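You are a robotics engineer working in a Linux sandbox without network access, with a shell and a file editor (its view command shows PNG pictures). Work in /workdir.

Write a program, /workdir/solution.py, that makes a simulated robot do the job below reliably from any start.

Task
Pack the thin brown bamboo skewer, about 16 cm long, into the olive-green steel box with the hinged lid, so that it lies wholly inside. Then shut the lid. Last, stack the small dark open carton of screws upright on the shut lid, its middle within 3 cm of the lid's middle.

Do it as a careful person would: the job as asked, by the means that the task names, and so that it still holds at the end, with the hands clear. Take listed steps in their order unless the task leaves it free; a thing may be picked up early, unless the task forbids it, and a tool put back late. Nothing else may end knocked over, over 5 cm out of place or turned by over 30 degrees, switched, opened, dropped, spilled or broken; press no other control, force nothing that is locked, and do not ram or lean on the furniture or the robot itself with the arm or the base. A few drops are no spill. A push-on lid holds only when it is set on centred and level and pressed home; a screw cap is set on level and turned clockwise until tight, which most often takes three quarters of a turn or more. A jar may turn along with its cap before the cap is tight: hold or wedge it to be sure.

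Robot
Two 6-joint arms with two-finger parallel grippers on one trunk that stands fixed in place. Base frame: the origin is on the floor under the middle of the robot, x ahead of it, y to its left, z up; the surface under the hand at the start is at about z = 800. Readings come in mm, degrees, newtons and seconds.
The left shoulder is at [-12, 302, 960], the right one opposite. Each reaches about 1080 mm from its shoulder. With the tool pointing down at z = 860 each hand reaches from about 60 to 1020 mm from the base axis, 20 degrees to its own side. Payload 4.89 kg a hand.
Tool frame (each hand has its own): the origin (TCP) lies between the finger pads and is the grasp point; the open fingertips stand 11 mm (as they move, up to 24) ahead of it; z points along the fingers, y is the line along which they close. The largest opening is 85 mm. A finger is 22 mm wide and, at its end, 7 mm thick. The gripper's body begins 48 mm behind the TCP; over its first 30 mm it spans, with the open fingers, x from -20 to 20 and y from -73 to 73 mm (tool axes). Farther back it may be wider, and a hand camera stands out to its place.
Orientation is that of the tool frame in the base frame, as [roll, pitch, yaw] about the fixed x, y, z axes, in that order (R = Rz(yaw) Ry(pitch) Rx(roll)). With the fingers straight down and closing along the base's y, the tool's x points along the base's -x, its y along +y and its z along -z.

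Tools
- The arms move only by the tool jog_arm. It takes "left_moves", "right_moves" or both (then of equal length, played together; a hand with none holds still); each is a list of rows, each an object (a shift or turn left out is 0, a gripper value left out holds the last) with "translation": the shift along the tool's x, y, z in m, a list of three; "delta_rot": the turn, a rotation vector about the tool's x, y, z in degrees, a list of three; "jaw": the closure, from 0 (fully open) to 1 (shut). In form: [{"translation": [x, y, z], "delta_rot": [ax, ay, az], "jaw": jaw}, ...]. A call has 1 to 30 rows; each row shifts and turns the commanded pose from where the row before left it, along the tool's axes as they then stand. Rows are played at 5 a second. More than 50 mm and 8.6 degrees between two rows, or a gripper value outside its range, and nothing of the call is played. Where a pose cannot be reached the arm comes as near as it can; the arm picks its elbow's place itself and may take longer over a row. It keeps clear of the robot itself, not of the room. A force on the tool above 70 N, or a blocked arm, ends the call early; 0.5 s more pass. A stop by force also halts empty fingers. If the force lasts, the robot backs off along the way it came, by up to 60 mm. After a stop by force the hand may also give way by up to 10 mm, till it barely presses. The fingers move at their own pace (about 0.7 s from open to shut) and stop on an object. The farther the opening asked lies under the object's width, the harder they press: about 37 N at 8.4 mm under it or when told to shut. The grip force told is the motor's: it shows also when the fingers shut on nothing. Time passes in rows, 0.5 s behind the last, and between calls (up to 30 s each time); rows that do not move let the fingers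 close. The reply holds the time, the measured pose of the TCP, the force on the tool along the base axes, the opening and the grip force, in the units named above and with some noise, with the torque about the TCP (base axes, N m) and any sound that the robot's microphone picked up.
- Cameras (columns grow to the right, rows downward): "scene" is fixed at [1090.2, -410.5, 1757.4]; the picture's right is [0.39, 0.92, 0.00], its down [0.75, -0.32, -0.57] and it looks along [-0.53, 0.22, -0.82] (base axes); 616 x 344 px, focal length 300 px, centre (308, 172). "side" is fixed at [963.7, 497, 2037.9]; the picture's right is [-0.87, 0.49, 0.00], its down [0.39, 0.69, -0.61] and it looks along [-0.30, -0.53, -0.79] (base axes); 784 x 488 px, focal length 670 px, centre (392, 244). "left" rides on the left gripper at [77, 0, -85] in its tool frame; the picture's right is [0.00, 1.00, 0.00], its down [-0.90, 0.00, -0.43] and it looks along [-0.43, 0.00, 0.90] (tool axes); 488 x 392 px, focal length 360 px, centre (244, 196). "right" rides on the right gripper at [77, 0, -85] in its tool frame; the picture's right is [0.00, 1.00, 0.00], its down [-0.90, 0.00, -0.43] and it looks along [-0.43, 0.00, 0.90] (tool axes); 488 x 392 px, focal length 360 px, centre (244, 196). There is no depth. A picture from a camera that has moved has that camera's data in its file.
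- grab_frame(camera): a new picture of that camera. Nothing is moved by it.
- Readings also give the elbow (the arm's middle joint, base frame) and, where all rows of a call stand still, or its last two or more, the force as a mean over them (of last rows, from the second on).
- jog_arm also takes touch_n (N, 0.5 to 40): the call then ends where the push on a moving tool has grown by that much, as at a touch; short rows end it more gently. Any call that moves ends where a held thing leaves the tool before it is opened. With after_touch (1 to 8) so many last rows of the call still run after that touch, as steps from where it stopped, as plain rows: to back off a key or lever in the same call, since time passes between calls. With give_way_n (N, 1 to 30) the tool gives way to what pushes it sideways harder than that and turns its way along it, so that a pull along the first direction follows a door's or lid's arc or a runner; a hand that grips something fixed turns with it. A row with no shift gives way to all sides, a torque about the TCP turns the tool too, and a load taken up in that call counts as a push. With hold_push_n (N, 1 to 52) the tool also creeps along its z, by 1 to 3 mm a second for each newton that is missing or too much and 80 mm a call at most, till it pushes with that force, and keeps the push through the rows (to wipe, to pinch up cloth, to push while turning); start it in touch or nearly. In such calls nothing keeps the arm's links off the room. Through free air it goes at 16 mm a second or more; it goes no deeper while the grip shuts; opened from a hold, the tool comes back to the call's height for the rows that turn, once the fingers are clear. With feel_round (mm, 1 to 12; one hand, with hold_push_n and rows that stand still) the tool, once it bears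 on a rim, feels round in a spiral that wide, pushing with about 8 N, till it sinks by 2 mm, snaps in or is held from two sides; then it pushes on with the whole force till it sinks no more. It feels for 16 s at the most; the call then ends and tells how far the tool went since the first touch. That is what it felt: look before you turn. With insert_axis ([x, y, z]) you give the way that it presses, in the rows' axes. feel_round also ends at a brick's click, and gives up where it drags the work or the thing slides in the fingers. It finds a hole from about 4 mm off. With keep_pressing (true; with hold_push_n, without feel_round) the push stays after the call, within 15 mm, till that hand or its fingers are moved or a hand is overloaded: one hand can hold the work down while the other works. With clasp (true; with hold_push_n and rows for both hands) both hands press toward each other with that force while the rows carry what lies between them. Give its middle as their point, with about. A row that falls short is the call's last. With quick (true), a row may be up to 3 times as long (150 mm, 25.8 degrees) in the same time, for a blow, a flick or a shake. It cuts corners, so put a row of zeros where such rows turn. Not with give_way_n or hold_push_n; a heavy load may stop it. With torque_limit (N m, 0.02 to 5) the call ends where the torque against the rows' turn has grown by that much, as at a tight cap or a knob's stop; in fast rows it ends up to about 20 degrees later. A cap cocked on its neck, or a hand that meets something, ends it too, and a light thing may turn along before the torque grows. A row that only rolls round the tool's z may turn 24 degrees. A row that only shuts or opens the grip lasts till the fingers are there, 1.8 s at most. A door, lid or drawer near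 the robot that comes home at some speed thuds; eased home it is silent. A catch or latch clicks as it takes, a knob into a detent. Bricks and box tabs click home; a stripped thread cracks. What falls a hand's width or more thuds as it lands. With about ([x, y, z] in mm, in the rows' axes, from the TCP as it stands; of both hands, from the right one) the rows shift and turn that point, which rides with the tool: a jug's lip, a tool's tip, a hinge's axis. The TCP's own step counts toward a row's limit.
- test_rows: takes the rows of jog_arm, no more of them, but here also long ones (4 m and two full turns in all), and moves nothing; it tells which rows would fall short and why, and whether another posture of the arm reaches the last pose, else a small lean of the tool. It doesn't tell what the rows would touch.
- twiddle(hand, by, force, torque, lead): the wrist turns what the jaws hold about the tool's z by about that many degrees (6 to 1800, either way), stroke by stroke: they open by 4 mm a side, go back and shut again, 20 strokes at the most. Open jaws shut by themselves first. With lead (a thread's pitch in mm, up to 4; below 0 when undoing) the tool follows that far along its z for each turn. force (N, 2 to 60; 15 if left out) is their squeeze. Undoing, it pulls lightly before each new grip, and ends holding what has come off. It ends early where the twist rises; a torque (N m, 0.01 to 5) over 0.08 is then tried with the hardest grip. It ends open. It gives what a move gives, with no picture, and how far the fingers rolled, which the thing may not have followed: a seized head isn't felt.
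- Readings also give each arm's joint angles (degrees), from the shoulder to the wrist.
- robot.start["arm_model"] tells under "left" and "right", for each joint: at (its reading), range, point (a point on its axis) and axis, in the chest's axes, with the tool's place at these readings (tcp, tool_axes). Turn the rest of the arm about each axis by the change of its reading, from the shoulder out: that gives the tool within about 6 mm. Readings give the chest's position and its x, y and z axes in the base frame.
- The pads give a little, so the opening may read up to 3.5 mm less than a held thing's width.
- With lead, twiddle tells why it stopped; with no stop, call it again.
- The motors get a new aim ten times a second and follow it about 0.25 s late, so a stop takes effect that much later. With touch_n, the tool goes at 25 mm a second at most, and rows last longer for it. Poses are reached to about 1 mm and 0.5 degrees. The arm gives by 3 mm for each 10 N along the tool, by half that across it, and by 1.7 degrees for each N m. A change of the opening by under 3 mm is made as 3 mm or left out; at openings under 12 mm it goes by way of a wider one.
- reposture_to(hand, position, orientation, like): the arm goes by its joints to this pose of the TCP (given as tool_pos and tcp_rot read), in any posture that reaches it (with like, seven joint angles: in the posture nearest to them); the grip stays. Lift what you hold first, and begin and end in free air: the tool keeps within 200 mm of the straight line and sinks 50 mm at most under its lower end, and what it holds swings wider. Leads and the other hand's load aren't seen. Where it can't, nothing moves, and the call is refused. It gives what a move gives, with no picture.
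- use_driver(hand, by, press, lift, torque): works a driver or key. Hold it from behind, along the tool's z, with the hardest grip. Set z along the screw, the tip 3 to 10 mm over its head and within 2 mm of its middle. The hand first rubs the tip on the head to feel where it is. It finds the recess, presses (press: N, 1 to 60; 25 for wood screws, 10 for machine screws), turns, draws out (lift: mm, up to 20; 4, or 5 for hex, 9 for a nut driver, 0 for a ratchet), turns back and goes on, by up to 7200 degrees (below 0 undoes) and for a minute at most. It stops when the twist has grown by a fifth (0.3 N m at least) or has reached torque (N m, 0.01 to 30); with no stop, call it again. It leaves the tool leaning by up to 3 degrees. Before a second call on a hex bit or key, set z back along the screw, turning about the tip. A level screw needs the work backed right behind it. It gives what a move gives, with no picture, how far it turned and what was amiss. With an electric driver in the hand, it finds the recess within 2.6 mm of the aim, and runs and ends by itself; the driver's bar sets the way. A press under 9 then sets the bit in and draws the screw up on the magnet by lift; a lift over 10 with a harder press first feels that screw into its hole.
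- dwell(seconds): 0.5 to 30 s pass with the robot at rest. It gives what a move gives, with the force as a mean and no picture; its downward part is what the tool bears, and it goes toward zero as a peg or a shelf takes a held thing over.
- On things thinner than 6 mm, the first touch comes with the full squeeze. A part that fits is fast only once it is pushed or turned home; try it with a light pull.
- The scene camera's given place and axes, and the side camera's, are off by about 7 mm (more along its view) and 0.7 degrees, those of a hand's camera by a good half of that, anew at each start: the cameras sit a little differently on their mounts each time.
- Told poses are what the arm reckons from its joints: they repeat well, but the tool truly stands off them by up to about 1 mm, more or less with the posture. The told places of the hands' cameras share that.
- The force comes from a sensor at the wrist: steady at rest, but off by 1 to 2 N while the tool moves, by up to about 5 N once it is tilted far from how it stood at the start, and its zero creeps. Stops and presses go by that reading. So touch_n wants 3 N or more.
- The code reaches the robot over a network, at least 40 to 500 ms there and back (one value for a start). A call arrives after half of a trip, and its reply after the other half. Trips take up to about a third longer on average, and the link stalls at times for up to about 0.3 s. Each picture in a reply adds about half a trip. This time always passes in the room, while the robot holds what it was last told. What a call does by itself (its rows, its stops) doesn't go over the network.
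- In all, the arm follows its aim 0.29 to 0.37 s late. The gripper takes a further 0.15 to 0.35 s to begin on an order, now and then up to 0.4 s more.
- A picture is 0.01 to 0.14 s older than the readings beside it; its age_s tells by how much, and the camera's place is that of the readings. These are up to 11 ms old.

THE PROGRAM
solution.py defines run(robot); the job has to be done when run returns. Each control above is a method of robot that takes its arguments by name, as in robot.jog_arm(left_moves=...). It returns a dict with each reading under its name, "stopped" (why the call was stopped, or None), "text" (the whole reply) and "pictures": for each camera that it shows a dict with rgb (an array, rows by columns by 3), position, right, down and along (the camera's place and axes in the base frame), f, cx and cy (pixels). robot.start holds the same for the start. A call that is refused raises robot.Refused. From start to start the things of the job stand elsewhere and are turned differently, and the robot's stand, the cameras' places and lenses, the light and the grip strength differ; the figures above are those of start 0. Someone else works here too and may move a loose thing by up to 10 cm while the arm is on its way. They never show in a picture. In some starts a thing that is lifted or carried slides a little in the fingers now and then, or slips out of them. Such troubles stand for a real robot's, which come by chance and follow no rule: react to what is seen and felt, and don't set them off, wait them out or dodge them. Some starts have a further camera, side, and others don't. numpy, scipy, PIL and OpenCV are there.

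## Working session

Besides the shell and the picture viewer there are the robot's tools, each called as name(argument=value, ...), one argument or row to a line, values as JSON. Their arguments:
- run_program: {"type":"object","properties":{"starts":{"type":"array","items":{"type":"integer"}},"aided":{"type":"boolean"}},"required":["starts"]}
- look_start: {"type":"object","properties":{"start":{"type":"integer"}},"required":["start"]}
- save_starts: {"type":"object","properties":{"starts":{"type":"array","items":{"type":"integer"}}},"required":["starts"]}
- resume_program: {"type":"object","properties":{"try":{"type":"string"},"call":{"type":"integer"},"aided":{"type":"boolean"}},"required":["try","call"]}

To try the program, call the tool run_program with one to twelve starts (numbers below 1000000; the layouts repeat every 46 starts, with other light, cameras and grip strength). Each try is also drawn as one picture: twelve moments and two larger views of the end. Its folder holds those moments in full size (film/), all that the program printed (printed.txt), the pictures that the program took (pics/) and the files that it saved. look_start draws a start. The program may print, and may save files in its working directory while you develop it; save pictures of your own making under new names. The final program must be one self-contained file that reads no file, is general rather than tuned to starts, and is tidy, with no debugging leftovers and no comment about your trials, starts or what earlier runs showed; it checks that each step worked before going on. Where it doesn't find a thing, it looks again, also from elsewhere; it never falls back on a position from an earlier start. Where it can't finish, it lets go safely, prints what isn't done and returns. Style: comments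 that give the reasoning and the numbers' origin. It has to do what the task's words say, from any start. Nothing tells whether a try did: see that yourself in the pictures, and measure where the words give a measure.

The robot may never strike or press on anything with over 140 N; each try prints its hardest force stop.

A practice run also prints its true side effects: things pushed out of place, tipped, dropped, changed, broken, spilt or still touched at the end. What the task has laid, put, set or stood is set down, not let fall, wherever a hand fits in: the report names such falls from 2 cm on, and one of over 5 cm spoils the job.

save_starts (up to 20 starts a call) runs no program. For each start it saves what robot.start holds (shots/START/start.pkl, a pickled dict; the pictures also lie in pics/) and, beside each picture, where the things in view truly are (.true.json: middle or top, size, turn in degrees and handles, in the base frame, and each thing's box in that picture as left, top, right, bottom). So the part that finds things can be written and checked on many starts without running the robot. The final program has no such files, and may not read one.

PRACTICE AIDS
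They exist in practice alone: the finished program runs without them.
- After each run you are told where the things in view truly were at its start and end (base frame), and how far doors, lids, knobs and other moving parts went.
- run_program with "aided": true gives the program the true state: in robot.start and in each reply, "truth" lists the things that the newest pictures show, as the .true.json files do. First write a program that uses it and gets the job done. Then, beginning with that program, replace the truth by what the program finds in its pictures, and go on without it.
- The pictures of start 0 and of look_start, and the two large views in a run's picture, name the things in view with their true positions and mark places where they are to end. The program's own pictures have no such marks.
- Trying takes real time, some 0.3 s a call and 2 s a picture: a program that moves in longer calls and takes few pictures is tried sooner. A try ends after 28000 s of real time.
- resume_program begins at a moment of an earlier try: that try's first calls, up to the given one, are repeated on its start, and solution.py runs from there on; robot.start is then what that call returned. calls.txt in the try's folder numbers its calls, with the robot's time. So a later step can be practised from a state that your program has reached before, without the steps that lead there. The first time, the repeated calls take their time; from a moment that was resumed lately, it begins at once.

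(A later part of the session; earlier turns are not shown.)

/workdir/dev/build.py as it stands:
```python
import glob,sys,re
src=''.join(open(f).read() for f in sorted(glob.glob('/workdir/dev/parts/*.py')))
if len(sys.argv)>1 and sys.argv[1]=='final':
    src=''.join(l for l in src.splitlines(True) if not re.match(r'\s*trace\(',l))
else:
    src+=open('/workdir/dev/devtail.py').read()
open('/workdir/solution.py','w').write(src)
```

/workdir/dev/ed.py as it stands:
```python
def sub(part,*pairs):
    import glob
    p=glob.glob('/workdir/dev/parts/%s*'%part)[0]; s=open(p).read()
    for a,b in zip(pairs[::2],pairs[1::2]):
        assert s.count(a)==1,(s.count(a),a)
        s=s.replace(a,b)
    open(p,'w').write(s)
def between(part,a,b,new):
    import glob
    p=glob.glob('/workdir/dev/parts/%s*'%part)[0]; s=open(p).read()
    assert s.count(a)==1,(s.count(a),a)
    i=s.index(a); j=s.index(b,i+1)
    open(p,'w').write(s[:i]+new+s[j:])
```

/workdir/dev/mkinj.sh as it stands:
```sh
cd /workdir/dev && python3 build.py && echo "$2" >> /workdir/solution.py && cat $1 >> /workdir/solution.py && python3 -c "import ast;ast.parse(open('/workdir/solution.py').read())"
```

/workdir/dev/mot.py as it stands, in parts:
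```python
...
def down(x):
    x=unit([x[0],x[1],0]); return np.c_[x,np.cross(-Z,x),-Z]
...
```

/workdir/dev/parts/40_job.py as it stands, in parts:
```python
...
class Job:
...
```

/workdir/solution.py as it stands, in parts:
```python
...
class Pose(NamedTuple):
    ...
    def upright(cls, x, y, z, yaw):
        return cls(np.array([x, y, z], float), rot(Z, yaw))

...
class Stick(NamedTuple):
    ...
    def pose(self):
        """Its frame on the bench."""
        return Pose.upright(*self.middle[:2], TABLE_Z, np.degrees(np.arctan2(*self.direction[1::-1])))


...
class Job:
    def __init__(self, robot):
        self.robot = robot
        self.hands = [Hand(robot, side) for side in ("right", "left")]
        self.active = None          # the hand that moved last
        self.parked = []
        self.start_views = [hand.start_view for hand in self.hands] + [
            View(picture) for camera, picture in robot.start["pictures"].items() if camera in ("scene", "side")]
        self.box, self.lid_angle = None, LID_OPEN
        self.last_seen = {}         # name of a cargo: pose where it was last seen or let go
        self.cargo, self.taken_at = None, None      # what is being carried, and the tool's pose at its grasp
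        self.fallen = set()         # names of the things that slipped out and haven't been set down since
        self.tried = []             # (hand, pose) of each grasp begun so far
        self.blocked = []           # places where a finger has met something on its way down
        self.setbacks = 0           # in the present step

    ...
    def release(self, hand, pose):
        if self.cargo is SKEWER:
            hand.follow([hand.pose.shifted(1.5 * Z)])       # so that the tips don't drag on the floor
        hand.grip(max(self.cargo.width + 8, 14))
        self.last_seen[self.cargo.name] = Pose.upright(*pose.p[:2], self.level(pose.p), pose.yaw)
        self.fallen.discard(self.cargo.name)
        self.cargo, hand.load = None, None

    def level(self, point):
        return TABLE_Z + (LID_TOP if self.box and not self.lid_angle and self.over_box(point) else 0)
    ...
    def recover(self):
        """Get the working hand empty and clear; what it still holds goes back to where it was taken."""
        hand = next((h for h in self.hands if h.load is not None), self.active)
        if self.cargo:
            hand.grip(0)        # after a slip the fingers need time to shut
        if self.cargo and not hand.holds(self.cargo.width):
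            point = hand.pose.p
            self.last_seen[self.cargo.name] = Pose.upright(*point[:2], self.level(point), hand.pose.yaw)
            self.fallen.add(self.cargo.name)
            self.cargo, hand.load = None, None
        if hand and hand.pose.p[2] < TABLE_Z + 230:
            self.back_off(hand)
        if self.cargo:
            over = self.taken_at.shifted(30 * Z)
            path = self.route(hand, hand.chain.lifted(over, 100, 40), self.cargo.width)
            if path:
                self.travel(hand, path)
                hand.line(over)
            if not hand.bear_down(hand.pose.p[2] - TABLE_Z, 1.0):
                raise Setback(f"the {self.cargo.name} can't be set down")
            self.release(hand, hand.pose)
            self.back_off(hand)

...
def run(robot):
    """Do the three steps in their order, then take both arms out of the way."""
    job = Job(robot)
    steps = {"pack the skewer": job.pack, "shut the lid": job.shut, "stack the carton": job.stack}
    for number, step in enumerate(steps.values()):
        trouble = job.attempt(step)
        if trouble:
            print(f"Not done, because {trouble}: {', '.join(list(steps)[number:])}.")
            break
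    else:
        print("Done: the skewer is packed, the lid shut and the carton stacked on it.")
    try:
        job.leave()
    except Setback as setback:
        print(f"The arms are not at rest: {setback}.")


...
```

```bash
cd /workdir; cp dev/final_v4.py solution.py; for s in 30 3; do echo == $s; grep -E "TRUE|pinch|width|rake|down|INJ|!!" runs/070_start$s/log.txt | grep -v thud | sed -E 's/([0-9]\.[0-9])[0-9]+/\1/g; s/  +/ /g' | cut -c1-130 ; done
```

```text
== 30
38.1 width 4.1
68.1 INJECT drop 169.8
82.8 TRUE sk [ -6. -18. 6.] yaw -7 box err [0.5 0.4] -0.9
93.7 rake left -3.5 -19.5
100.3 down [ -3.5 -24.7 27.9 ] [ -3.5 -25.1 29.5] [-0.4 -0.4 2.9]
103.1 raked [-3.1 -7.4 29.7 ] [ 0.9 -1.5 2.6]
117.2 TRUE sk [-6. -3. 6.] yaw 0 box err [-0.2 1.7] 0.3
138.7 pinch left [-2.6 -0.5 26.4 ] [-0.4 -0.3 3. ]
140.8 width 4.1
157.2 INJECT drop 219.5
172.7 TRUE sk [-4. 2. 6.] yaw 11 box err [-0.2 0.9] 0.5
191.0 pinch left [-3.0 -0.4 26.3 ] [-0.4 0. 3.1]
193.6 width 4.1
210.0 INJECT drop 159.9
223.1 TRUE sk [11. -1. 6.] yaw -9 box err [0.5 1. ] 0.5
246.2 pinch left [12.9 -0.2 26.3 ] [0.6 0.9 2.5]
248.3 width 4.1
262.9 INJECT drop 120.8
283.0 TRUE sk [-13. 10. 6.] yaw -12 box err [-0.3 0.8] 0.5
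302.6 rake left -10.9 12.0
309.2 down [-10.5 19.6 28.1 ] [-10.9 19.9 29.5] [-0.6 0.2 2.7]
312.0 raked [-10.8 6.0 30.1 ] [ 0.5 -2.2 1.2]
317.9 TRUE sk [-15. 1. 6.] yaw -9 box err [0.9 1.1] 0.3
333.3 pinch left [-13.7 0.1 26.6 ] [-0.4 0. 2.7]
335.6 width 4.1
351.8 INJECT drop 169.0
371.3 TRUE sk [ -5. -12. 6.] yaw 8 box err [ 0.2 -0.3] 0.3
383.0 rake left -3.1 -11.8
389.6 down [ -3.4 -19.1 28.3 ] [ -3.1 -19.7 29.5] [-0.7 -0.7 3.1]
392.4 raked [-2.9 -5.7 30. ] [-0.1 1.1 0.7]
405.6 TRUE sk [-5. 0. 6.] yaw 4 box err [-0.1 0.3] 0.3
424.9 pinch left [-2.5 -0.0 26.5 ] [-0.8 0.2 3. ]
427.3 width 4.1
441.5 INJECT drop 123.3
457.2 TRUE sk [ 2. 10. 6.] yaw 4 box err [-0.1 0. ] 0.2
475.1 rake left 5.0 10.9
481.7 down [ 4.8 18.7 27.9 ] [ 5.0 19.1 29.5] [-1. 0.2 2.9]
484.4 raked [ 5.4 7.1 29.9 ] [-0.2 -0.2 0.6]
493.1 TRUE sk [ 2. -7. 6.] yaw -3 box err [-0.2 -0.3] -0.0
506.7 rake left 4.0 -6.0
513.3 down [ 3.5 -15.2 28.3 ] [ 4.0 -15.2 29.4] [-0.4 -0.6 3. ]
516.0 raked [ 4.2 -6.6 29.7 ] [-0.3 0.3 1.6]
524.7 TRUE sk [ 3. -3. 6.] yaw -2 box err [ 0.7 -0.4] 0.2
541.0 pinch left [ 5.0 0.1 26.4 ] [-0.5 0.2 2.6]
542.9 width 4.1
== 3
34.2 width 4.0
82.9 width 4.0
107.3 !! [left hand out of reach, approached as far as the arm can: row 2 (row 2: joint 6 at its end (1 is at the shoulder); short
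108.7 INJECT drop 139.0
121.1 TRUE sk [-7. 4. 6.] yaw -9 box err [-0.7 -0.5] -0.4
144.1 pinch right [-7.4 -0.3 25.5 ] [ 0.1 -0.3 2.9]
146.1 width 4.0
157.9 INJECT drop 160.5
182.6 TRUE sk [ 7. -4. 6.] yaw -9 box err [0.2 3.2] 0.5
197.4 pinch right [ 5.4 -0.3 25.2 ] [-0.7 -1.5 3.1]
199.0 width 4.0
214.2 INJECT drop 137.1
223.9 TRUE sk [12. 1. 6.] yaw 11 box err [1.3 0.6] 0.4
239.3 pinch right [11.9 -0.1 25.2 ] [-0.3 -0.5 4.7]
241.1 width 4.0
254.1 INJECT drop 124.6
263.8 TRUE sk [ 8. -5. 6.] yaw 13 box err [-2.7 -0.8] 0.4
278.9 rake right 7.3 -9.9
283.7 down [ 6.8 -18.0 39.3 ] [ 7.3 -18.3 29.5] [-0.2 0. 2.1]
286.1 raked [ 6.8 -7.3 40.6 ] [ 0.1 -0.3 -0.1]
300.2 TRUE sk [ 8. -5. 6.] yaw 13 box err [-2.9 3.3] 0.3
317.3 rake right 6.3 -9.0
324.2 down [ 6.1 -17.4 38.5 ] [ 6.3 -17.6 29.5] [-1.1 -1.6 3.2]
326.6 raked [ 5.7 -6.9 38.8 ] [-0.3 -0.4 0.1]
340.7 TRUE sk [-6. 22. 6.] yaw 13 box err [-2.9 3.1] 0.3
358.1 rake right -8.3 23.4
363.8 down [-7.9 27.9 26.3 ] [-8.3 27.6 29.3 ] [ 0.1 -0.3 2.6]
366.3 raked [-9.1 6.1 28.7 ] [ 0.4 -1.8 1.4]
380.6 TRUE sk [-2. 3. 6.] yaw 13 box err [-2.7 2.8] -0.1
396.5 pinch right [-2.9 -0.1 25.4 ] [-0.6 -0.6 2.3]
398.3 width 4.0
414.3 INJECT drop 212.2
432.7 TRUE sk [ 8. -5. 6.] yaw 0 box err [-3.4 0.3] -0.1
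448.5 rake right 4.7 -5.7
455.5 down [ 4.8 -15.1 37.1 ] [ 4.7 -15.0 29.4 ] [-0.3 -0.8 3.4]
457.9 raked [ 4.7 -7.4 37.5 ] [-0.2 -0.9 -0.6]
469.6 TRUE sk [ 8. -5. 6.] yaw 0 box err [-3.1 -0.9] 0.3
484.5 rake right 6.6 -5.2
489.4 down [ 6.1 -14.5 36.3 ] [ 6.6 -14.7 29.4] [ 1.1 -1.5 1.3]
491.8 raked [ 6.3 -7.0 37.7 ] [-0.4 -0.6 -0.6]
503.4 TRUE sk [ 8. -5. 6.] yaw 0 box err [-2.8 -0.6] 0.3
518.3 rake right 6.8 -5.2
524.1 down [ 6.7 -14.2 37.4 ] [ 6.8 -14.7 29.4] [ 0.1 -0.4 1.6]
526.5 raked [ 6.4 -7.5 38.2 ] [ 0.3 -0.2 -0.4]
538.0 TRUE sk [ 8. -5. 6.] yaw 0 box err [-3.1 0. ] 0.0
554.1 rake right 6.4 -6.0
558.9 down [ 6.8 -14.9 37.2 ] [ 6.3 -15.3 29.4] [-0.2 -1.1 1.6]
561.3 raked [ 6.1 -7.4 38.5 ] [ 0. -0.6 -0.4]
572.9 TRUE sk [ 8. -5. 6.] yaw 0 box err [-3.1 0.4] -0.0
587.7 rake right 6.8 -6.1
593.5 down [ 7.6 -15.4 37.1 ] [ 6.8 -15.4 29.5] [-0.3 -0.8 1.9]
595.9 raked [ 6.2 -7.3 38.6 ] [ 0.1 -0.3 -0.7]
607.6 TRUE sk [ 8. -5. 6.] yaw 0 box err [-3. -0.] -0.1
622.5 rake right 6.4 -6.0
628.2 down [ 6.8 -15.3 36.8 ] [ 6.4 -15.3 29.4] [-0.2 -0.6 1.6]
630.6 raked [ 6.5 -7.1 37.7 ] [-0.2 -0.8 -0.2]
642.3 TRUE sk [ 7. -6. 6.] yaw 0 box err [-3.5 -0.6] 0.0
```

```bash
cd /workdir/dev; python3 build.py
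```

```text
(no output)
```

run_program(
  starts=[61282,61470],
)

```text
start 61282: the program ran to its end; ended at 299 s after 126 calls; force stops 0; side effects: none; picture: runs/071_start61282/film.png
truly, at the start (base frame, mm): long bamboo skewer middle [946.0, -84.0, 802.0], turned -51.0 degrees; steel battery box middle [630.0, 281.0, 842.0], turned -83.0 degrees; battery box lid middle [712.0, 291.0, 949.0], turned to 105.0 degrees (shut 0.0, open 105.0); box of wood screws middle [589.0, -5.0, 826.0], turned -90.0 degrees; arming switch middle [729.0, 470.0, 840.0], slid to 0.0 (shut 0.0, open 10.0); beeper switch middle [729.0, 560.0, 840.0], slid to 0.0 (shut 0.0, open 10.0); pitch stick middle [773.0, 467.0, 851.0], turned to 0.0 degrees (shut -26.0, open 26.0); throttle stick middle [764.0, 553.0, 849.0], turned to -26.0 degrees (shut -26.0, open 26.0); radio power switch middle [777.0, 515.0, 840.0], slid to 0.0 (shut 0.0, open 10.0); radio transmitter middle [769.0, 510.0, 818.0], turned -90.0 degrees
truly, at the end (base frame, mm): long bamboo skewer middle [630.0, 283.0, 806.0], turned -81.0 degrees; steel battery box middle [630.0, 279.0, 842.0], turned -82.0 degrees; battery box lid middle [628.0, 279.0, 890.0], turned to -0.0 degrees (shut 0.0, open 105.0); box of wood screws middle [648.0, 283.0, 917.0], turned -82.0 degrees; anticlockwise spare propeller middle [480.0, -510.0, 803.0], turned -96.0 degrees
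truly, parts that move: battery box lid turns from 0 (shut) to 105 (open) degrees: 105 at the start, -0 to 105 on the way, -0 at the end; arming switch slides from 0 (shut) to 10 (open) mm: 0 at the start, 0 to 0 on the way, 0 at the end; beeper switch slides from 0 (shut) to 10 (open) mm: 0 at the start, 0 to 0 on the way, 0 at the end; pitch stick turns from -26 (shut) to 26 (open) degrees: 0 at the start, 0 to 0 on the way, 0 at the end; throttle stick turns from -26 (shut) to 26 (open) degrees: -26 at the start, -26 to -26 on the way, -26 at the end; radio power switch slides from 0 (shut) to 10 (open) mm: 0 at the start, 0 to 0 on the way, 0 at the end; flight camera turns from 0 (shut) to 50 (open) degrees: 17 at the start, 17 to 17 on the way, 17 at the end; front left motor turns from 0 (shut) to 360 (open) degrees: -0 at the start, -0 to -0 on the way, -0 at the end
Setback: the fingers missed the skewer.
Setback: what the hand held has slipped out.
Done: the skewer is packed, the lid shut and the carton stacked on it.

start 61470: the program ran to its end; ended at 142 s after 64 calls; force stops 0; side effects: none; picture: runs/071_start61470/film.png
truly, at the start (base frame, mm): long bamboo skewer middle [846.0, -84.0, 802.0], turned -51.0 degrees; steel battery box middle [499.0, 196.0, 842.0], turned 121.0 degrees; battery box lid middle [428.0, 153.0, 949.0], turned to 105.0 degrees (shut 0.0, open 105.0); box of wood screws middle [441.0, -302.0, 826.0], turned -90.0 degrees; flight battery middle [635.0, 250.0, 814.0], turned -90.0 degrees; arming switch middle [629.0, 470.0, 840.0], slid to 0.0 (shut 0.0, open 10.0); pitch stick middle [673.0, 467.0, 851.0], turned to 0.0 degrees (shut -26.0, open 26.0)
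truly, at the end (base frame, mm): long bamboo skewer middle [501.0, 199.0, 806.0], turned -57.0 degrees; steel battery box middle [500.0, 199.0, 842.0], turned 122.0 degrees; battery box lid middle [502.0, 200.0, 890.0], turned to -0.0 degrees (shut 0.0, open 105.0); box of wood screws middle [486.0, 190.0, 917.0], turned 123.0 degrees; anticlockwise spare propeller middle [380.0, -510.0, 803.0], turned -96.0 degrees; clockwise spare propeller middle [440.0, -510.0, 803.0], turned -78.0 degrees; purple battery plug middle [540.0, -638.0, 804.0], turned 0.0 degrees
truly, parts that move: battery box lid turns from 0 (shut) to 105 (open) degrees: 105 at the start, -0 to 105 on the way, -0 at the end; arming switch slides from 0 (shut) to 10 (open) mm: 0 at the start, 0 to 0 on the way, 0 at the end; pitch stick turns from -26 (shut) to 26 (open) degrees: 0 at the start, 0 to 0 on the way, 0 at the end; front left motor turns from 0 (shut) to 360 (open) degrees: -0 at the start, -0 to -0 on the way, -0 at the end; flight camera turns from 0 (shut) to 50 (open) degrees: 17 at the start, 17 to 17 on the way, 17 at the end; rear left motor turns from 0 (shut) to 360 (open) degrees: 0 at the start, 0 to 0 on the way, 0 at the end; throttle stick turns from -26 (shut) to 26 (open) degrees: -26 at the start, -26 to -26 on the way, -26 at the end; front right motor turns from 0 (shut) to 360 (open) degrees: -0 at the start, -0 to -0 on the way, -0 at the end
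Done: the skewer is packed, the lid shut and the carton stacked on it.
```

```bash
cd /workdir; for s in 61282 61470; do echo == $s; grep -E "anew|pinch|width|rake|down|touch|take|!!" runs/071_start$s/log.txt | sed -E 's/([0-9]\.[0-9])[0-9]+/\1/g; s/  +/ /g' | cut -c1-150 ; done
```

```text
== 61282
16.8 take right (910.8 -40.1 826.4|180 -27 -50.1) (-64.3 0.0 26.4|180 -27 0.0)
44.1 width 4.0
60.6 touch (495.9 -161.1 826.0|180 -27 0.0) (495.7 -160.0 826.4|180 -27 0.0)
69.8 take right (496.0 -161.5 824.8|180 0 179.6) (66.0 0.0 24.8|180 0 0.0)
91.4 width 0.9
114.9 take left (485.2 -237.1 824.8|180 0 176.9) (66.0 0.0 24.8|180 0 0.0)
135.1 width 4.0
143.4 !! [] stopped in row 18 (left hand): the held thing left the tool; the commanded pose is now the measured one
159.5 take left (607.9 84.5 824.8|180 0 122.9) (66.0 0.0 24.8|180 0 0.0)
182.4 width 4.0
201.9 touch (638.9 218.2 829.7|-180 0 -82.0) (638.7 217.9 828.8|180 0 -82.2)
228.8 width 7.9 [-1.5 1.4 2.6]
254.1 take left (588.5 -5.0 830.0|180 0 -89.4) (0.0 0.0 30.0|180 0 0.0)
266.2 width 71.9
282.8 touch (647.9 282.7 927.8|180 0 -81.7) (648.5 282.4 921.0|180 0 -81.8)
== 61470
11.8 take left (807.2 -35.2 824.8|180 0 130.1) (66.0 0.0 24.8|180 0 0.0)
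30.2 width 4.2
49.6 touch (466.1 251.1 829.7|-180 0 121.8) (466.4 252.2 828.8|180 0 121.7)
72.0 width 8.0 [ 0.1 1.9 -2.1]
96.8 take left (441.0 -302.0 830.0|180 0 -89.4) (0.0 0.0 30.0|180 0 0.0)
111.5 width 71.8
128.3 touch (486.1 189.9 940.3|180 0 122.5) (486.2 190.0 921.0|180 0 122.4)
```

```bash
cd /workdir/dev; cat > inj4.py <<'EOF'

# ---- resumed just after a real slip: the job starts out knowing of it
_init=Job.__init__
def init(s,robot):
    _init(s,robot); s.fallen.add('skewer')
Job.__init__=init
EOF
sh mkinj.sh inj4.py ""
```

```text
(no output)
```

resume_program(
  try="063_start61282",
  call=44,
)

```text
start 61282: the program ran to its end; ended at 304 s after 102 calls; force stops 0; side effects: skewer was dropped, not set down; long bamboo skewer was let fall 13 cm into its place; picture: runs/072_start61282/film.png
truly, at the start (base frame, mm): long bamboo skewer middle [946.0, -84.0, 802.0], turned -51.0 degrees; steel battery box middle [630.0, 281.0, 842.0], turned -83.0 degrees; battery box lid middle [712.0, 291.0, 949.0], turned to 105.0 degrees (shut 0.0, open 105.0); box of wood screws middle [589.0, -5.0, 826.0], turned -90.0 degrees; arming switch middle [729.0, 470.0, 840.0], slid to 0.0 (shut 0.0, open 10.0); beeper switch middle [729.0, 560.0, 840.0], slid to 0.0 (shut 0.0, open 10.0); pitch stick middle [773.0, 467.0, 851.0], turned to 0.0 degrees (shut -26.0, open 26.0); throttle stick middle [764.0, 553.0, 849.0], turned to -26.0 degrees (shut -26.0, open 26.0); radio power switch middle [777.0, 515.0, 840.0], slid to 0.0 (shut 0.0, open 10.0); radio transmitter middle [769.0, 510.0, 818.0], turned -90.0 degrees
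truly, at the end (base frame, mm): long bamboo skewer middle [636.0, 281.0, 806.0], turned 98.0 degrees; steel battery box middle [635.0, 281.0, 842.0], turned -82.0 degrees; battery box lid middle [633.0, 281.0, 890.0], turned to -0.0 degrees (shut 0.0, open 105.0); box of wood screws middle [654.0, 282.0, 917.0], turned -82.0 degrees; anticlockwise spare propeller middle [480.0, -510.0, 803.0], turned -96.0 degrees
truly, parts that move: battery box lid turns from 0 (shut) to 105 (open) degrees: 105 at the start, -0 to 105 on the way, -0 at the end; arming switch slides from 0 (shut) to 10 (open) mm: 0 at the start, 0 to 0 on the way, 0 at the end; beeper switch slides from 0 (shut) to 10 (open) mm: 0 at the start, 0 to 0 on the way, 0 at the end; pitch stick turns from -26 (shut) to 26 (open) degrees: 0 at the start, 0 to 0 on the way, 0 at the end; throttle stick turns from -26 (shut) to 26 (open) degrees: -26 at the start, -26 to -26 on the way, -26 at the end; radio power switch slides from 0 (shut) to 10 (open) mm: 0 at the start, 0 to 0 on the way, 0 at the end; flight camera turns from 0 (shut) to 50 (open) degrees: 17 at the start, 17 to 17 on the way, 17 at the end; front left motor turns from 0 (shut) to 360 (open) degrees: -0 at the start, -0 to -0 on the way, -0 at the end
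Setback: what the hand held has slipped out.
Done: the skewer is packed, the lid shut and the carton stacked on it.
```

```bash
cd /workdir; cp dev/final_v4.py solution.py; grep -E "anew|pinch|width|rake|down|touch|take|sticks|!!" runs/072_start61282/log.txt | sed -E 's/([0-9]\.[0-9])[0-9]+/\1/g; s/  +/ /g' | cut -c1-170
```

```text
135.5 sticks [[(617.8 283.3 800.0|0 0 -75.1) 154 [True True]]]
135.5 anew (-4.1 -13.8 0.0|0 0 7.3)
144.4 rake left -4.1 -15.2
149.9 down [ -4.3 -22.3 28.5 ] [ -4.1 -22.3 29.5] [-0.5 -0.4 3.5]
152.2 raked [-4.3 -6.5 31.8 ] [-1.2 2. 4.2]
157.5 sticks [[(630.2 286.6 800.0|0 0 -77.0) 156 [True True]]]
157.5 anew (-4.3 -3.2 0.0|0 0 5.1)
174.3 pinch left [-4.4 -0.2 26.5 ] [-1.2 0. 2.7]
176.1 width 4.0
178.0 !! [] stopped in row 7 (left hand): the held thing left the tool; the commanded pose is now the measured one
196.1 sticks [[(632.4 284.5 800.0|0 0 57.2) 152 [True True]]]
196.1 anew (-3.6 0.9 0.0|0 0 139.6)
211.6 pinch left [-3.3 -0.2 26.8 ] [-1. -0.3 3. ]
213.8 width 4.0
238.4 width 7.9 [-1.5 2. 2.4]
261.9 take left (588.9 -4.2 830.0|180 0 -89.9) (0.0 0.0 30.0|180 0 0.0)
274.4 width 71.9
291.4 touch (653.7 283.0 921.0|180 0 -81.9) (653.1 284.3 921.0|180 0 -81.9)
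```

```bash
cd /workdir/dev; rm -rf parts_relay; cp -r parts parts_relay; cp parts_v4/*.py parts/; cat > e30.py <<'EOF'
from ed import *
sub('40',
'''        self.tried = []             # (hand''',
'''        self.fallen = set()         # names of the things that slipped out and haven't been set down since
        self.tried = []             # (hand''',
'''        self.cargo, hand.load = None, None

    def level(''','''        self.fallen.discard(self.cargo.name)
        self.cargo, hand.load = None, None

    def level(''',
'''            self.last_seen[self.cargo.name] = Pose.upright(*point[:2], self.level(point), hand.pose.yaw)
''','''            self.last_seen[self.cargo.name] = Pose.upright(*point[:2], self.level(point), hand.pose.yaw)
            self.fallen.add(self.cargo.name)
''',
'''        print("Done: the skewer is packed, the lid shut and the carton stacked on it.")
''','''        print("The skewer is packed, the lid shut and the carton stacked on it.")
        for name in sorted(job.fallen):
            print(f"Not done as asked: the {name} slipped and fell into its place instead of being set down.")
''')
EOF
python3 e30.py; python3 build.py final; cp ../solution.py final_v5.py; rm -rf parts_v5; cp -r parts parts_v5; diff final_v4.py final_v5.py; awk 'length>120' ../solution.py; python3 -m pyflakes ../solution.py 2>/dev/null
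```

```text
895a896
>         self.fallen = set()         # names of the things that slipped out and haven't been set down since
1269a1271
>         self.fallen.discard(self.cargo.name)
1447a1450
>             self.fallen.add(self.cargo.name)
1493c1496,1498
<         print("Done: the skewer is packed, the lid shut and the carton stacked on it.")
---
>         print("The skewer is packed, the lid shut and the carton stacked on it.")
>         for name in sorted(job.fallen):
>             print(f"Not done as asked: the {name} slipped and fell into its place instead of being set down.")
```

run_program(
  starts=[61658,61705,61752,61799,61846,61893,61940,61987,62034,62081,62128],
)

```text
start 61658: the program ran to its end; ended at 185 s after 82 calls; force stops 0; side effects: none; picture: runs/073_start61658/film.png
truly, at the start (base frame, mm): long bamboo skewer middle [846.0, -84.0, 802.0], turned -51.0 degrees; steel battery box middle [423.0, 328.0, 842.0], turned -134.0 degrees; battery box lid middle [482.0, 270.0, 949.0], turned to 105.0 degrees (shut 0.0, open 105.0); box of wood screws middle [503.0, -346.0, 826.0], turned -90.0 degrees
truly, at the end (base frame, mm): long bamboo skewer middle [423.0, 326.0, 806.0], turned 46.0 degrees; steel battery box middle [423.0, 327.0, 842.0], turned -134.0 degrees; battery box lid middle [421.0, 328.0, 890.0], turned to -0.0 degrees (shut 0.0, open 105.0); box of wood screws middle [436.0, 311.0, 917.0], turned 46.0 degrees; anticlockwise spare propeller middle [380.0, -510.0, 803.0], turned -96.0 degrees; clockwise spare propeller middle [440.0, -510.0, 803.0], turned -78.0 degrees; purple battery plug middle [540.0, -638.0, 804.0], turned 0.0 degrees
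truly, parts that move: battery box lid turns from 0 (shut) to 105 (open) degrees: 105 at the start, -0 to 105 on the way, -0 at the end; arming switch slides from 0 (shut) to 10 (open) mm: 0 at the start, 0 to 0 on the way, 0 at the end; pitch stick turns from -26 (shut) to 26 (open) degrees: 0 at the start, 0 to 0 on the way, 0 at the end; beeper switch slides from 0 (shut) to 10 (open) mm: 0 at the start, 0 to 0 on the way, 0 at the end; radio power switch slides from 0 (shut) to 10 (open) mm: 0 at the start, 0 to 0 on the way, 0 at the end; throttle stick turns from -26 (shut) to 26 (open) degrees: -26 at the start, -26 to -26 on the way, -26 at the end; front left motor turns from 0 (shut) to 360 (open) degrees: -0 at the start, -0 to -0 on the way, -0 at the end; rear left motor turns from 0 (shut) to 360 (open) degrees: 0 at the start, 0 to 0 on the way, 0 at the end
Setback: what the hand held has slipped out.
The skewer is packed, the lid shut and the carton stacked on it.

start 61705: the program ran to its end; ended at 155 s after 66 calls; force stops 0; side effects: none; picture: runs/073_start61705/film.png
truly, at the start (base frame, mm): long bamboo skewer middle [946.0, -134.0, 802.0], turned -51.0 degrees; steel battery box middle [533.0, 334.0, 842.0], turned 66.0 degrees; battery box lid middle [457.0, 367.0, 949.0], turned to 105.0 degrees (shut 0.0, open 105.0); box of wood screws middle [628.0, 42.0, 826.0], turned -90.0 degrees
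truly, at the end (base frame, mm): long bamboo skewer middle [536.0, 328.0, 806.0], turned 67.0 degrees; steel battery box middle [536.0, 334.0, 842.0], turned 68.0 degrees; battery box lid middle [538.0, 333.0, 890.0], turned to -0.0 degrees (shut 0.0, open 105.0); box of wood screws middle [518.0, 337.0, 917.0], turned 68.0 degrees; anticlockwise spare propeller middle [480.0, -560.0, 803.0], turned -96.0 degrees
truly, parts that move: battery box lid turns from 0 (shut) to 105 (open) degrees: 105 at the start, -0 to 105 on the way, -0 at the end; arming switch slides from 0 (shut) to 10 (open) mm: 0 at the start, 0 to 0 on the way, 0 at the end; pitch stick turns from -26 (shut) to 26 (open) degrees: 0 at the start, 0 to 0 on the way, 0 at the end; beeper switch slides from 0 (shut) to 10 (open) mm: 0 at the start, 0 to 0 on the way, 0 at the end; radio power switch slides from 0 (shut) to 10 (open) mm: 0 at the start, 0 to 0 on the way, 0 at the end; throttle stick turns from -26 (shut) to 26 (open) degrees: -26 at the start, -26 to -26 on the way, -26 at the end; front left motor turns from 0 (shut) to 360 (open) degrees: -0 at the start, -0 to -0 on the way, -0 at the end; flight camera turns from 0 (shut) to 50 (open) degrees: 17 at the start, 17 to 17 on the way, 17 at the end
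The skewer is packed, the lid shut and the carton stacked on it.

start 61752: the program ran to its end; ended at 294 s after 126 calls; force stops 0; side effects: none; picture: runs/073_start61752/film.png
truly, at the start (base frame, mm): long bamboo skewer middle [946.0, -84.0, 802.0], turned -51.0 degrees; steel battery box middle [635.0, -91.0, 842.0], turned -118.0 degrees; battery box lid middle [709.0, -130.0, 949.0], turned to 105.0 degrees (shut 0.0, open 105.0); box of wood screws middle [631.0, -304.0, 826.0], turned -90.0 degrees; anticlockwise spare propeller middle [480.0, -510.0, 803.0], turned -96.0 degrees; clockwise spare propeller middle [540.0, -510.0, 803.0], turned -78.0 degrees; flight battery middle [640.0, -510.0, 814.0], turned -90.0 degrees
truly, at the end (base frame, mm): long bamboo skewer middle [634.0, -90.0, 806.0], turned -117.0 degrees; steel battery box middle [633.0, -92.0, 842.0], turned -117.0 degrees; battery box lid middle [631.0, -91.0, 890.0], turned to -0.0 degrees (shut 0.0, open 105.0); box of wood screws middle [648.0, -99.0, 917.0], turned -117.0 degrees; anticlockwise spare propeller middle [480.0, -510.0, 803.0], turned -96.0 degrees
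truly, parts that move: battery box lid turns from 0 (shut) to 105 (open) degrees: 105 at the start, -0 to 105 on the way, -0 at the end; front left motor turns from 0 (shut) to 360 (open) degrees: -0 at the start, -0 to -0 on the way, -0 at the end; rear left motor turns from 0 (shut) to 360 (open) degrees: 0 at the start, 0 to 0 on the way, 0 at the end; flight camera turns from 0 (shut) to 50 (open) degrees: 17 at the start, 17 to 17 on the way, 17 at the end; pitch stick turns from -26 (shut) to 26 (open) degrees: 0 at the start, 0 to 0 on the way, 0 at the end; quadcopter battery connector turns from -10 (shut) to 60 (open) degrees: -0 at the start, -0 to -0 on the way, -0 at the end; charger mode dial turns from 0 (shut) to 120 (open) degrees: 120 at the start, 120 to 120 on the way, 120 at the end
Setback: what the hand held has slipped out.
Setback: what the hand held has slipped out.
The skewer is packed, the lid shut and the carton stacked on it.

start 61799: the program ran to its end; ended at 266 s after 110 calls; force stops 0; side effects: none; picture: runs/073_start61799/film.png
truly, at the start (base frame, mm): long bamboo skewer middle [946.0, -34.0, 802.0], turned -51.0 degrees; steel battery box middle [569.0, 176.0, 842.0], turned 88.0 degrees; battery box lid middle [486.0, 179.0, 949.0], turned to 105.0 degrees (shut 0.0, open 105.0); box of wood screws middle [515.0, -263.0, 826.0], turned -90.0 degrees
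truly, at the end (base frame, mm): long bamboo skewer middle [567.0, 181.0, 806.0], turned -91.0 degrees; steel battery box middle [568.0, 176.0, 842.0], turned 88.0 degrees; battery box lid middle [570.0, 176.0, 890.0], turned to -0.0 degrees (shut 0.0, open 105.0); box of wood screws middle [549.0, 179.0, 917.0], turned 88.0 degrees
truly, parts that move: battery box lid turns from 0 (shut) to 105 (open) degrees: 105 at the start, -0 to 105 on the way, -0 at the end; front left motor turns from 0 (shut) to 360 (open) degrees: -0 at the start, -0 to -0 on the way, -0 at the end; rear left motor turns from 0 (shut) to 360 (open) degrees: 0 at the start, 0 to 0 on the way, 0 at the end; flight camera turns from 0 (shut) to 50 (open) degrees: 17 at the start, 17 to 17 on the way, 17 at the end; charger go key slides from 0 (shut) to 2 (open) mm: -0 at the start, -0 to -0 on the way, -0 at the end; charger end key slides from 0 (shut) to 2 (open) mm: -0 at the start, -0 to -0 on the way, -0 at the end
Setback: what the hand held has slipped out.
Setback: what the hand held has slipped out.
The skewer is packed, the lid shut and the carton stacked on it.

start 61846: the program ran to its end; ended at 127 s after 65 calls; force stops 0; side effects: none; picture: runs/073_start61846/film.png
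truly, at the start (base frame, mm): long bamboo skewer middle [896.0, -34.0, 802.0], turned -51.0 degrees; steel battery box middle [491.0, 230.0, 842.0], turned -74.0 degrees; battery box lid middle [571.0, 252.0, 949.0], turned to 105.0 degrees (shut 0.0, open 105.0); box of wood screws middle [491.0, -143.0, 826.0], turned -90.0 degrees; arming switch middle [679.0, 520.0, 840.0], slid to 0.0 (shut 0.0, open 10.0); pitch stick middle [723.0, 517.0, 851.0], turned to 0.0 degrees (shut -26.0, open 26.0); beeper switch middle [679.0, 610.0, 840.0], slid to 0.0 (shut 0.0, open 10.0); flight battery middle [685.0, 300.0, 814.0], turned -90.0 degrees; radio power switch middle [727.0, 565.0, 840.0], slid to 0.0 (shut 0.0, open 10.0); throttle stick middle [714.0, 603.0, 849.0], turned to -26.0 degrees (shut -26.0, open 26.0); radio transmitter middle [719.0, 560.0, 818.0], turned -90.0 degrees
truly, at the end (base frame, mm): long bamboo skewer middle [491.0, 233.0, 806.0], turned 104.0 degrees; steel battery box middle [490.0, 231.0, 842.0], turned -75.0 degrees; battery box lid middle [488.0, 230.0, 890.0], turned to -0.0 degrees (shut 0.0, open 105.0); box of wood screws middle [506.0, 237.0, 917.0], turned -75.0 degrees
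truly, parts that move: battery box lid turns from 0 (shut) to 105 (open) degrees: 105 at the start, -0 to 105 on the way, -0 at the end; arming switch slides from 0 (shut) to 10 (open) mm: 0 at the start, 0 to 0 on the way, 0 at the end; pitch stick turns from -26 (shut) to 26 (open) degrees: 0 at the start, 0 to 0 on the way, 0 at the end; beeper switch slides from 0 (shut) to 10 (open) mm: 0 at the start, 0 to 0 on the way, 0 at the end; radio power switch slides from 0 (shut) to 10 (open) mm: 0 at the start, 0 to 0 on the way, 0 at the end; throttle stick turns from -26 (shut) to 26 (open) degrees: -26 at the start, -26 to -26 on the way, -26 at the end; front left motor turns from 0 (shut) to 360 (open) degrees: -0 at the start, -0 to -0 on the way, -0 at the end; rear left motor turns from 0 (shut) to 360 (open) degrees: 0 at the start, 0 to 0 on the way, 0 at the end
The skewer is packed, the lid shut and the carton stacked on it.

start 61893: the program ran to its end; ended at 196 s after 86 calls; force stops 0; side effects: none; picture: runs/073_start61893/film.png
truly, at the start (base frame, mm): long bamboo skewer middle [896.0, -134.0, 802.0], turned -51.0 degrees; steel battery box middle [486.0, 340.0, 842.0], turned 14.0 degrees; battery box lid middle [465.0, 420.0, 949.0], turned to 105.0 degrees (shut 0.0, open 105.0); box of wood screws middle [451.0, -102.0, 826.0], turned -90.0 degrees; arming switch middle [679.0, 420.0, 840.0], slid to 0.0 (shut 0.0, open 10.0); beeper switch middle [679.0, 510.0, 840.0], slid to 0.0 (shut 0.0, open 10.0); throttle stick middle [714.0, 503.0, 849.0], turned to -26.0 degrees (shut -26.0, open 26.0); pitch stick middle [723.0, 417.0, 851.0], turned to 0.0 degrees (shut -26.0, open 26.0); radio power switch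 middle [727.0, 465.0, 840.0], slid to 0.0 (shut 0.0, open 10.0); radio transmitter middle [719.0, 460.0, 818.0], turned -90.0 degrees; blue battery plug middle [685.0, 72.0, 804.0], turned 0.0 degrees; red lead of the blue battery middle [696.0, 125.0, 804.0]; flight battery middle [685.0, 200.0, 814.0], turned -90.0 degrees; black lead of the blue battery middle [706.0, 125.0, 803.0]
truly, at the end (base frame, mm): long bamboo skewer middle [485.0, 342.0, 806.0], turned 14.0 degrees; steel battery box middle [486.0, 341.0, 842.0], turned 14.0 degrees; battery box lid middle [487.0, 338.0, 890.0], turned to -0.0 degrees (shut 0.0, open 105.0); box of wood screws middle [482.0, 357.0, 917.0], turned -166.0 degrees; anticlockwise spare propeller middle [430.0, -560.0, 803.0], turned -96.0 degrees; clockwise spare propeller middle [490.0, -560.0, 803.0], turned -78.0 degrees
truly, parts that move: battery box lid turns from 0 (shut) to 105 (open) degrees: 105 at the start, -0 to 105 on the way, -0 at the end; arming switch slides from 0 (shut) to 10 (open) mm: 0 at the start, 0 to 0 on the way, 0 at the end; beeper switch slides from 0 (shut) to 10 (open) mm: 0 at the start, 0 to 0 on the way, 0 at the end; throttle stick turns from -26 (shut) to 26 (open) degrees: -26 at the start, -26 to -26 on the way, -26 at the end; pitch stick turns from -26 (shut) to 26 (open) degrees: 0 at the start, 0 to 0 on the way, 0 at the end; radio power switch slides from 0 (shut) to 10 (open) mm: 0 at the start, 0 to 0 on the way, 0 at the end; front left motor turns from 0 (shut) to 360 (open) degrees: -0 at the start, -0 to -0 on the way, -0 at the end; flight camera turns from 0 (shut) to 50 (open) degrees: 17 at the start, 17 to 17 on the way, 17 at the end
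Setback: what the hand held has slipped out.
The skewer is packed, the lid shut and the carton stacked on it.

start 61940: the program ran to its end; ended at 190 s after 86 calls; force stops 0; side effects: none; picture: runs/073_start61940/film.png
truly, at the start (base frame, mm): long bamboo skewer middle [896.0, -34.0, 802.0], turned -51.0 degrees; steel battery box middle [560.0, 40.0, 842.0], turned 13.0 degrees; battery box lid middle [541.0, 121.0, 949.0], turned to 105.0 degrees (shut 0.0, open 105.0); box of wood screws middle [414.0, -209.0, 826.0], turned -90.0 degrees
truly, at the end (base frame, mm): long bamboo skewer middle [561.0, 40.0, 806.0], turned 14.0 degrees; steel battery box middle [559.0, 39.0, 842.0], turned 14.0 degrees; battery box lid middle [560.0, 37.0, 890.0], turned to -0.0 degrees (shut 0.0, open 105.0); box of wood screws middle [555.0, 56.0, 917.0], turned 13.0 degrees
truly, parts that move: battery box lid turns from 0 (shut) to 105 (open) degrees: 105 at the start, -0 to 105 on the way, -0 at the end; front left motor turns from 0 (shut) to 360 (open) degrees: -0 at the start, -0 to -0 on the way, -0 at the end; rear left motor turns from 0 (shut) to 360 (open) degrees: 0 at the start, 0 to 0 on the way, 0 at the end; flight camera turns from 0 (shut) to 50 (open) degrees: 17 at the start, 17 to 17 on the way, 17 at the end; pitch stick turns from -26 (shut) to 26 (open) degrees: 0 at the start, 0 to 0 on the way, 0 at the end
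Setback: what the hand held has slipped out.
The skewer is packed, the lid shut and the carton stacked on it.

start 61987: the program ran to its end; ended at 156 s after 68 calls; force stops 0; side effects: none; picture: runs/073_start61987/film.png
truly, at the start (base frame, mm): long bamboo skewer middle [896.0, -134.0, 802.0], turned -51.0 degrees; steel battery box middle [508.0, 37.0, 842.0], turned 87.0 degrees; battery box lid middle [425.0, 41.0, 949.0], turned to 105.0 degrees (shut 0.0, open 105.0); box of wood screws middle [501.0, -289.0, 826.0], turned -90.0 degrees; flight battery middle [685.0, 200.0, 814.0], turned -90.0 degrees
truly, at the end (base frame, mm): long bamboo skewer middle [514.0, 41.0, 806.0], turned -90.0 degrees; steel battery box middle [512.0, 39.0, 842.0], turned 88.0 degrees; battery box lid middle [514.0, 39.0, 890.0], turned to -0.0 degrees (shut 0.0, open 105.0); box of wood screws middle [496.0, 38.0, 917.0], turned 88.0 degrees; anticlockwise spare propeller middle [430.0, -560.0, 803.0], turned -96.0 degrees; clockwise spare propeller middle [490.0, -560.0, 803.0], turned -78.0 degrees; marker pen middle [430.0, 760.0, 809.0], turned -80.0 degrees
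truly, parts that move: battery box lid turns from 0 (shut) to 105 (open) degrees: 105 at the start, -0 to 105 on the way, -0 at the end; front left motor turns from 0 (shut) to 360 (open) degrees: -0 at the start, -0 to -0 on the way, -0 at the end; flight camera turns from 0 (shut) to 50 (open) degrees: 17 at the start, 17 to 17 on the way, 17 at the end
The skewer is packed, the lid shut and the carton stacked on it.

start 62034: the program ran to its end; ended at 142 s after 66 calls; force stops 0; side effects: none; picture: runs/073_start62034/film.png
truly, at the start (base frame, mm): long bamboo skewer middle [846.0, -34.0, 802.0], turned -51.0 degrees; steel battery box middle [461.0, 185.0, 842.0], turned 122.0 degrees; battery box lid middle [391.0, 140.0, 949.0], turned to 105.0 degrees (shut 0.0, open 105.0); box of wood screws middle [441.0, -219.0, 826.0], turned -90.0 degrees; flight battery middle [540.0, -460.0, 814.0], turned -90.0 degrees; clockwise spare propeller middle [440.0, -460.0, 803.0], turned -78.0 degrees; flight battery middle [640.0, -460.0, 814.0], turned -90.0 degrees; anticlockwise spare propeller middle [380.0, -460.0, 803.0], turned -96.0 degrees; red lead of the purple battery middle [551.0, -535.0, 804.0]; black lead of the purple battery middle [561.0, -535.0, 803.0]
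truly, at the end (base frame, mm): long bamboo skewer middle [458.0, 184.0, 806.0], turned -56.0 degrees; steel battery box middle [459.0, 184.0, 842.0], turned 124.0 degrees; battery box lid middle [461.0, 185.0, 890.0], turned to -0.0 degrees (shut 0.0, open 105.0); box of wood screws middle [444.0, 174.0, 917.0], turned 124.0 degrees; purple battery plug middle [540.0, -589.0, 804.0], turned 0.0 degrees
truly, parts that move: battery box lid turns from 0 (shut) to 105 (open) degrees: 105 at the start, -0 to 105 on the way, -0 at the end; front left motor turns from 0 (shut) to 360 (open) degrees: -0 at the start, -0 to -0 on the way, -0 at the end; rear left motor turns from 0 (shut) to 360 (open) degrees: 0 at the start, 0 to 0 on the way, 0 at the end; pitch stick turns from -26 (shut) to 26 (open) degrees: 0 at the start, 0 to 0 on the way, 0 at the end; flight camera turns from 0 (shut) to 50 (open) degrees: 17 at the start, 17 to 17 on the way, 17 at the end; throttle stick turns from -26 (shut) to 26 (open) degrees: -26 at the start, -26 to -26 on the way, -26 at the end
The skewer is packed, the lid shut and the carton stacked on it.

start 62081: the program ran to its end; ended at 255 s after 107 calls; force stops 0; side effects: none; picture: runs/073_start62081/film.png
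truly, at the start (base frame, mm): long bamboo skewer middle [946.0, -134.0, 802.0], turned -51.0 degrees; steel battery box middle [531.0, 433.0, 842.0], turned 128.0 degrees; battery box lid middle [465.0, 382.0, 949.0], turned to 105.0 degrees (shut 0.0, open 105.0); box of wood screws middle [661.0, -182.0, 826.0], turned -90.0 degrees; beeper switch middle [729.0, 510.0, 840.0], slid to 0.0 (shut 0.0, open 10.0); arming switch middle [729.0, 420.0, 840.0], slid to 0.0 (shut 0.0, open 10.0); throttle stick middle [764.0, 503.0, 849.0], turned to -26.0 degrees (shut -26.0, open 26.0); pitch stick middle [773.0, 417.0, 851.0], turned to 0.0 degrees (shut -26.0, open 26.0); anticlockwise spare propeller middle [480.0, -560.0, 803.0], turned -96.0 degrees; radio power switch middle [777.0, 465.0, 840.0], slid to 0.0 (shut 0.0, open 10.0); clockwise spare propeller middle [540.0, -560.0, 803.0], turned -78.0 degrees; radio transmitter middle [769.0, 460.0, 818.0], turned -90.0 degrees
truly, at the end (base frame, mm): long bamboo skewer middle [531.0, 430.0, 806.0], turned 128.0 degrees; steel battery box middle [528.0, 432.0, 842.0], turned 128.0 degrees; battery box lid middle [530.0, 433.0, 890.0], turned to -0.0 degrees (shut 0.0, open 105.0); box of wood screws middle [514.0, 421.0, 917.0], turned -51.0 degrees; anticlockwise spare propeller middle [480.0, -560.0, 803.0], turned -96.0 degrees; marker pen middle [480.0, 760.0, 809.0], turned -80.0 degrees
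truly, parts that move: battery box lid turns from 0 (shut) to 105 (open) degrees: 105 at the start, -0 to 105 on the way, -0 at the end; beeper switch slides from 0 (shut) to 10 (open) mm: 0 at the start, 0 to 0 on the way, 0 at the end; arming switch slides from 0 (shut) to 10 (open) mm: 0 at the start, 0 to 0 on the way, 0 at the end; throttle stick turns from -26 (shut) to 26 (open) degrees: -26 at the start, -26 to -26 on the way, -26 at the end; pitch stick turns from -26 (shut) to 26 (open) degrees: 0 at the start, 0 to 0 on the way, 0 at the end; radio power switch slides from 0 (shut) to 10 (open) mm: 0 at the start, 0 to 0 on the way, 0 at the end; front left motor turns from 0 (shut) to 360 (open) degrees: -0 at the start, -0 to -0 on the way, -0 at the end; rear left motor turns from 0 (shut) to 360 (open) degrees: 0 at the start, 0 to 0 on the way, 0 at the end
Setback: what the hand held has slipped out.
The skewer is packed, the lid shut and the carton stacked on it.

start 62128: the program ran to its end; ended at 178 s after 74 calls; force stops 0; side effects: none; picture: runs/073_start62128/film.png
truly, at the start (base frame, mm): long bamboo skewer middle [896.0, -34.0, 802.0], turned -51.0 degrees; steel battery box middle [570.0, 123.0, 842.0], turned -81.0 degrees; battery box lid middle [652.0, 136.0, 949.0], turned to 105.0 degrees (shut 0.0, open 105.0); box of wood screws middle [446.0, 81.0, 826.0], turned -90.0 degrees
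truly, at the end (base frame, mm): long bamboo skewer middle [567.0, 119.0, 806.0], turned 100.0 degrees; steel battery box middle [567.0, 122.0, 842.0], turned -81.0 degrees; battery box lid middle [565.0, 122.0, 890.0], turned to -0.0 degrees (shut 0.0, open 105.0); box of wood screws middle [586.0, 123.0, 917.0], turned -82.0 degrees
truly, parts that move: battery box lid turns from 0 (shut) to 105 (open) degrees: 105 at the start, -0 to 105 on the way, -0 at the end; front left motor turns from 0 (shut) to 360 (open) degrees: -0 at the start, -0 to -0 on the way, -0 at the end; rear left motor turns from 0 (shut) to 360 (open) degrees: 0 at the start, 0 to 0 on the way, 0 at the end; flight camera turns from 0 (shut) to 50 (open) degrees: 17 at the start, 17 to 17 on the way, 17 at the end; quadcopter battery connector turns from -10 (shut) to 60 (open) degrees: -0 at the start, -0 to -0 on the way, -0 at the end
The skewer is packed, the lid shut and the carton stacked on it.
```

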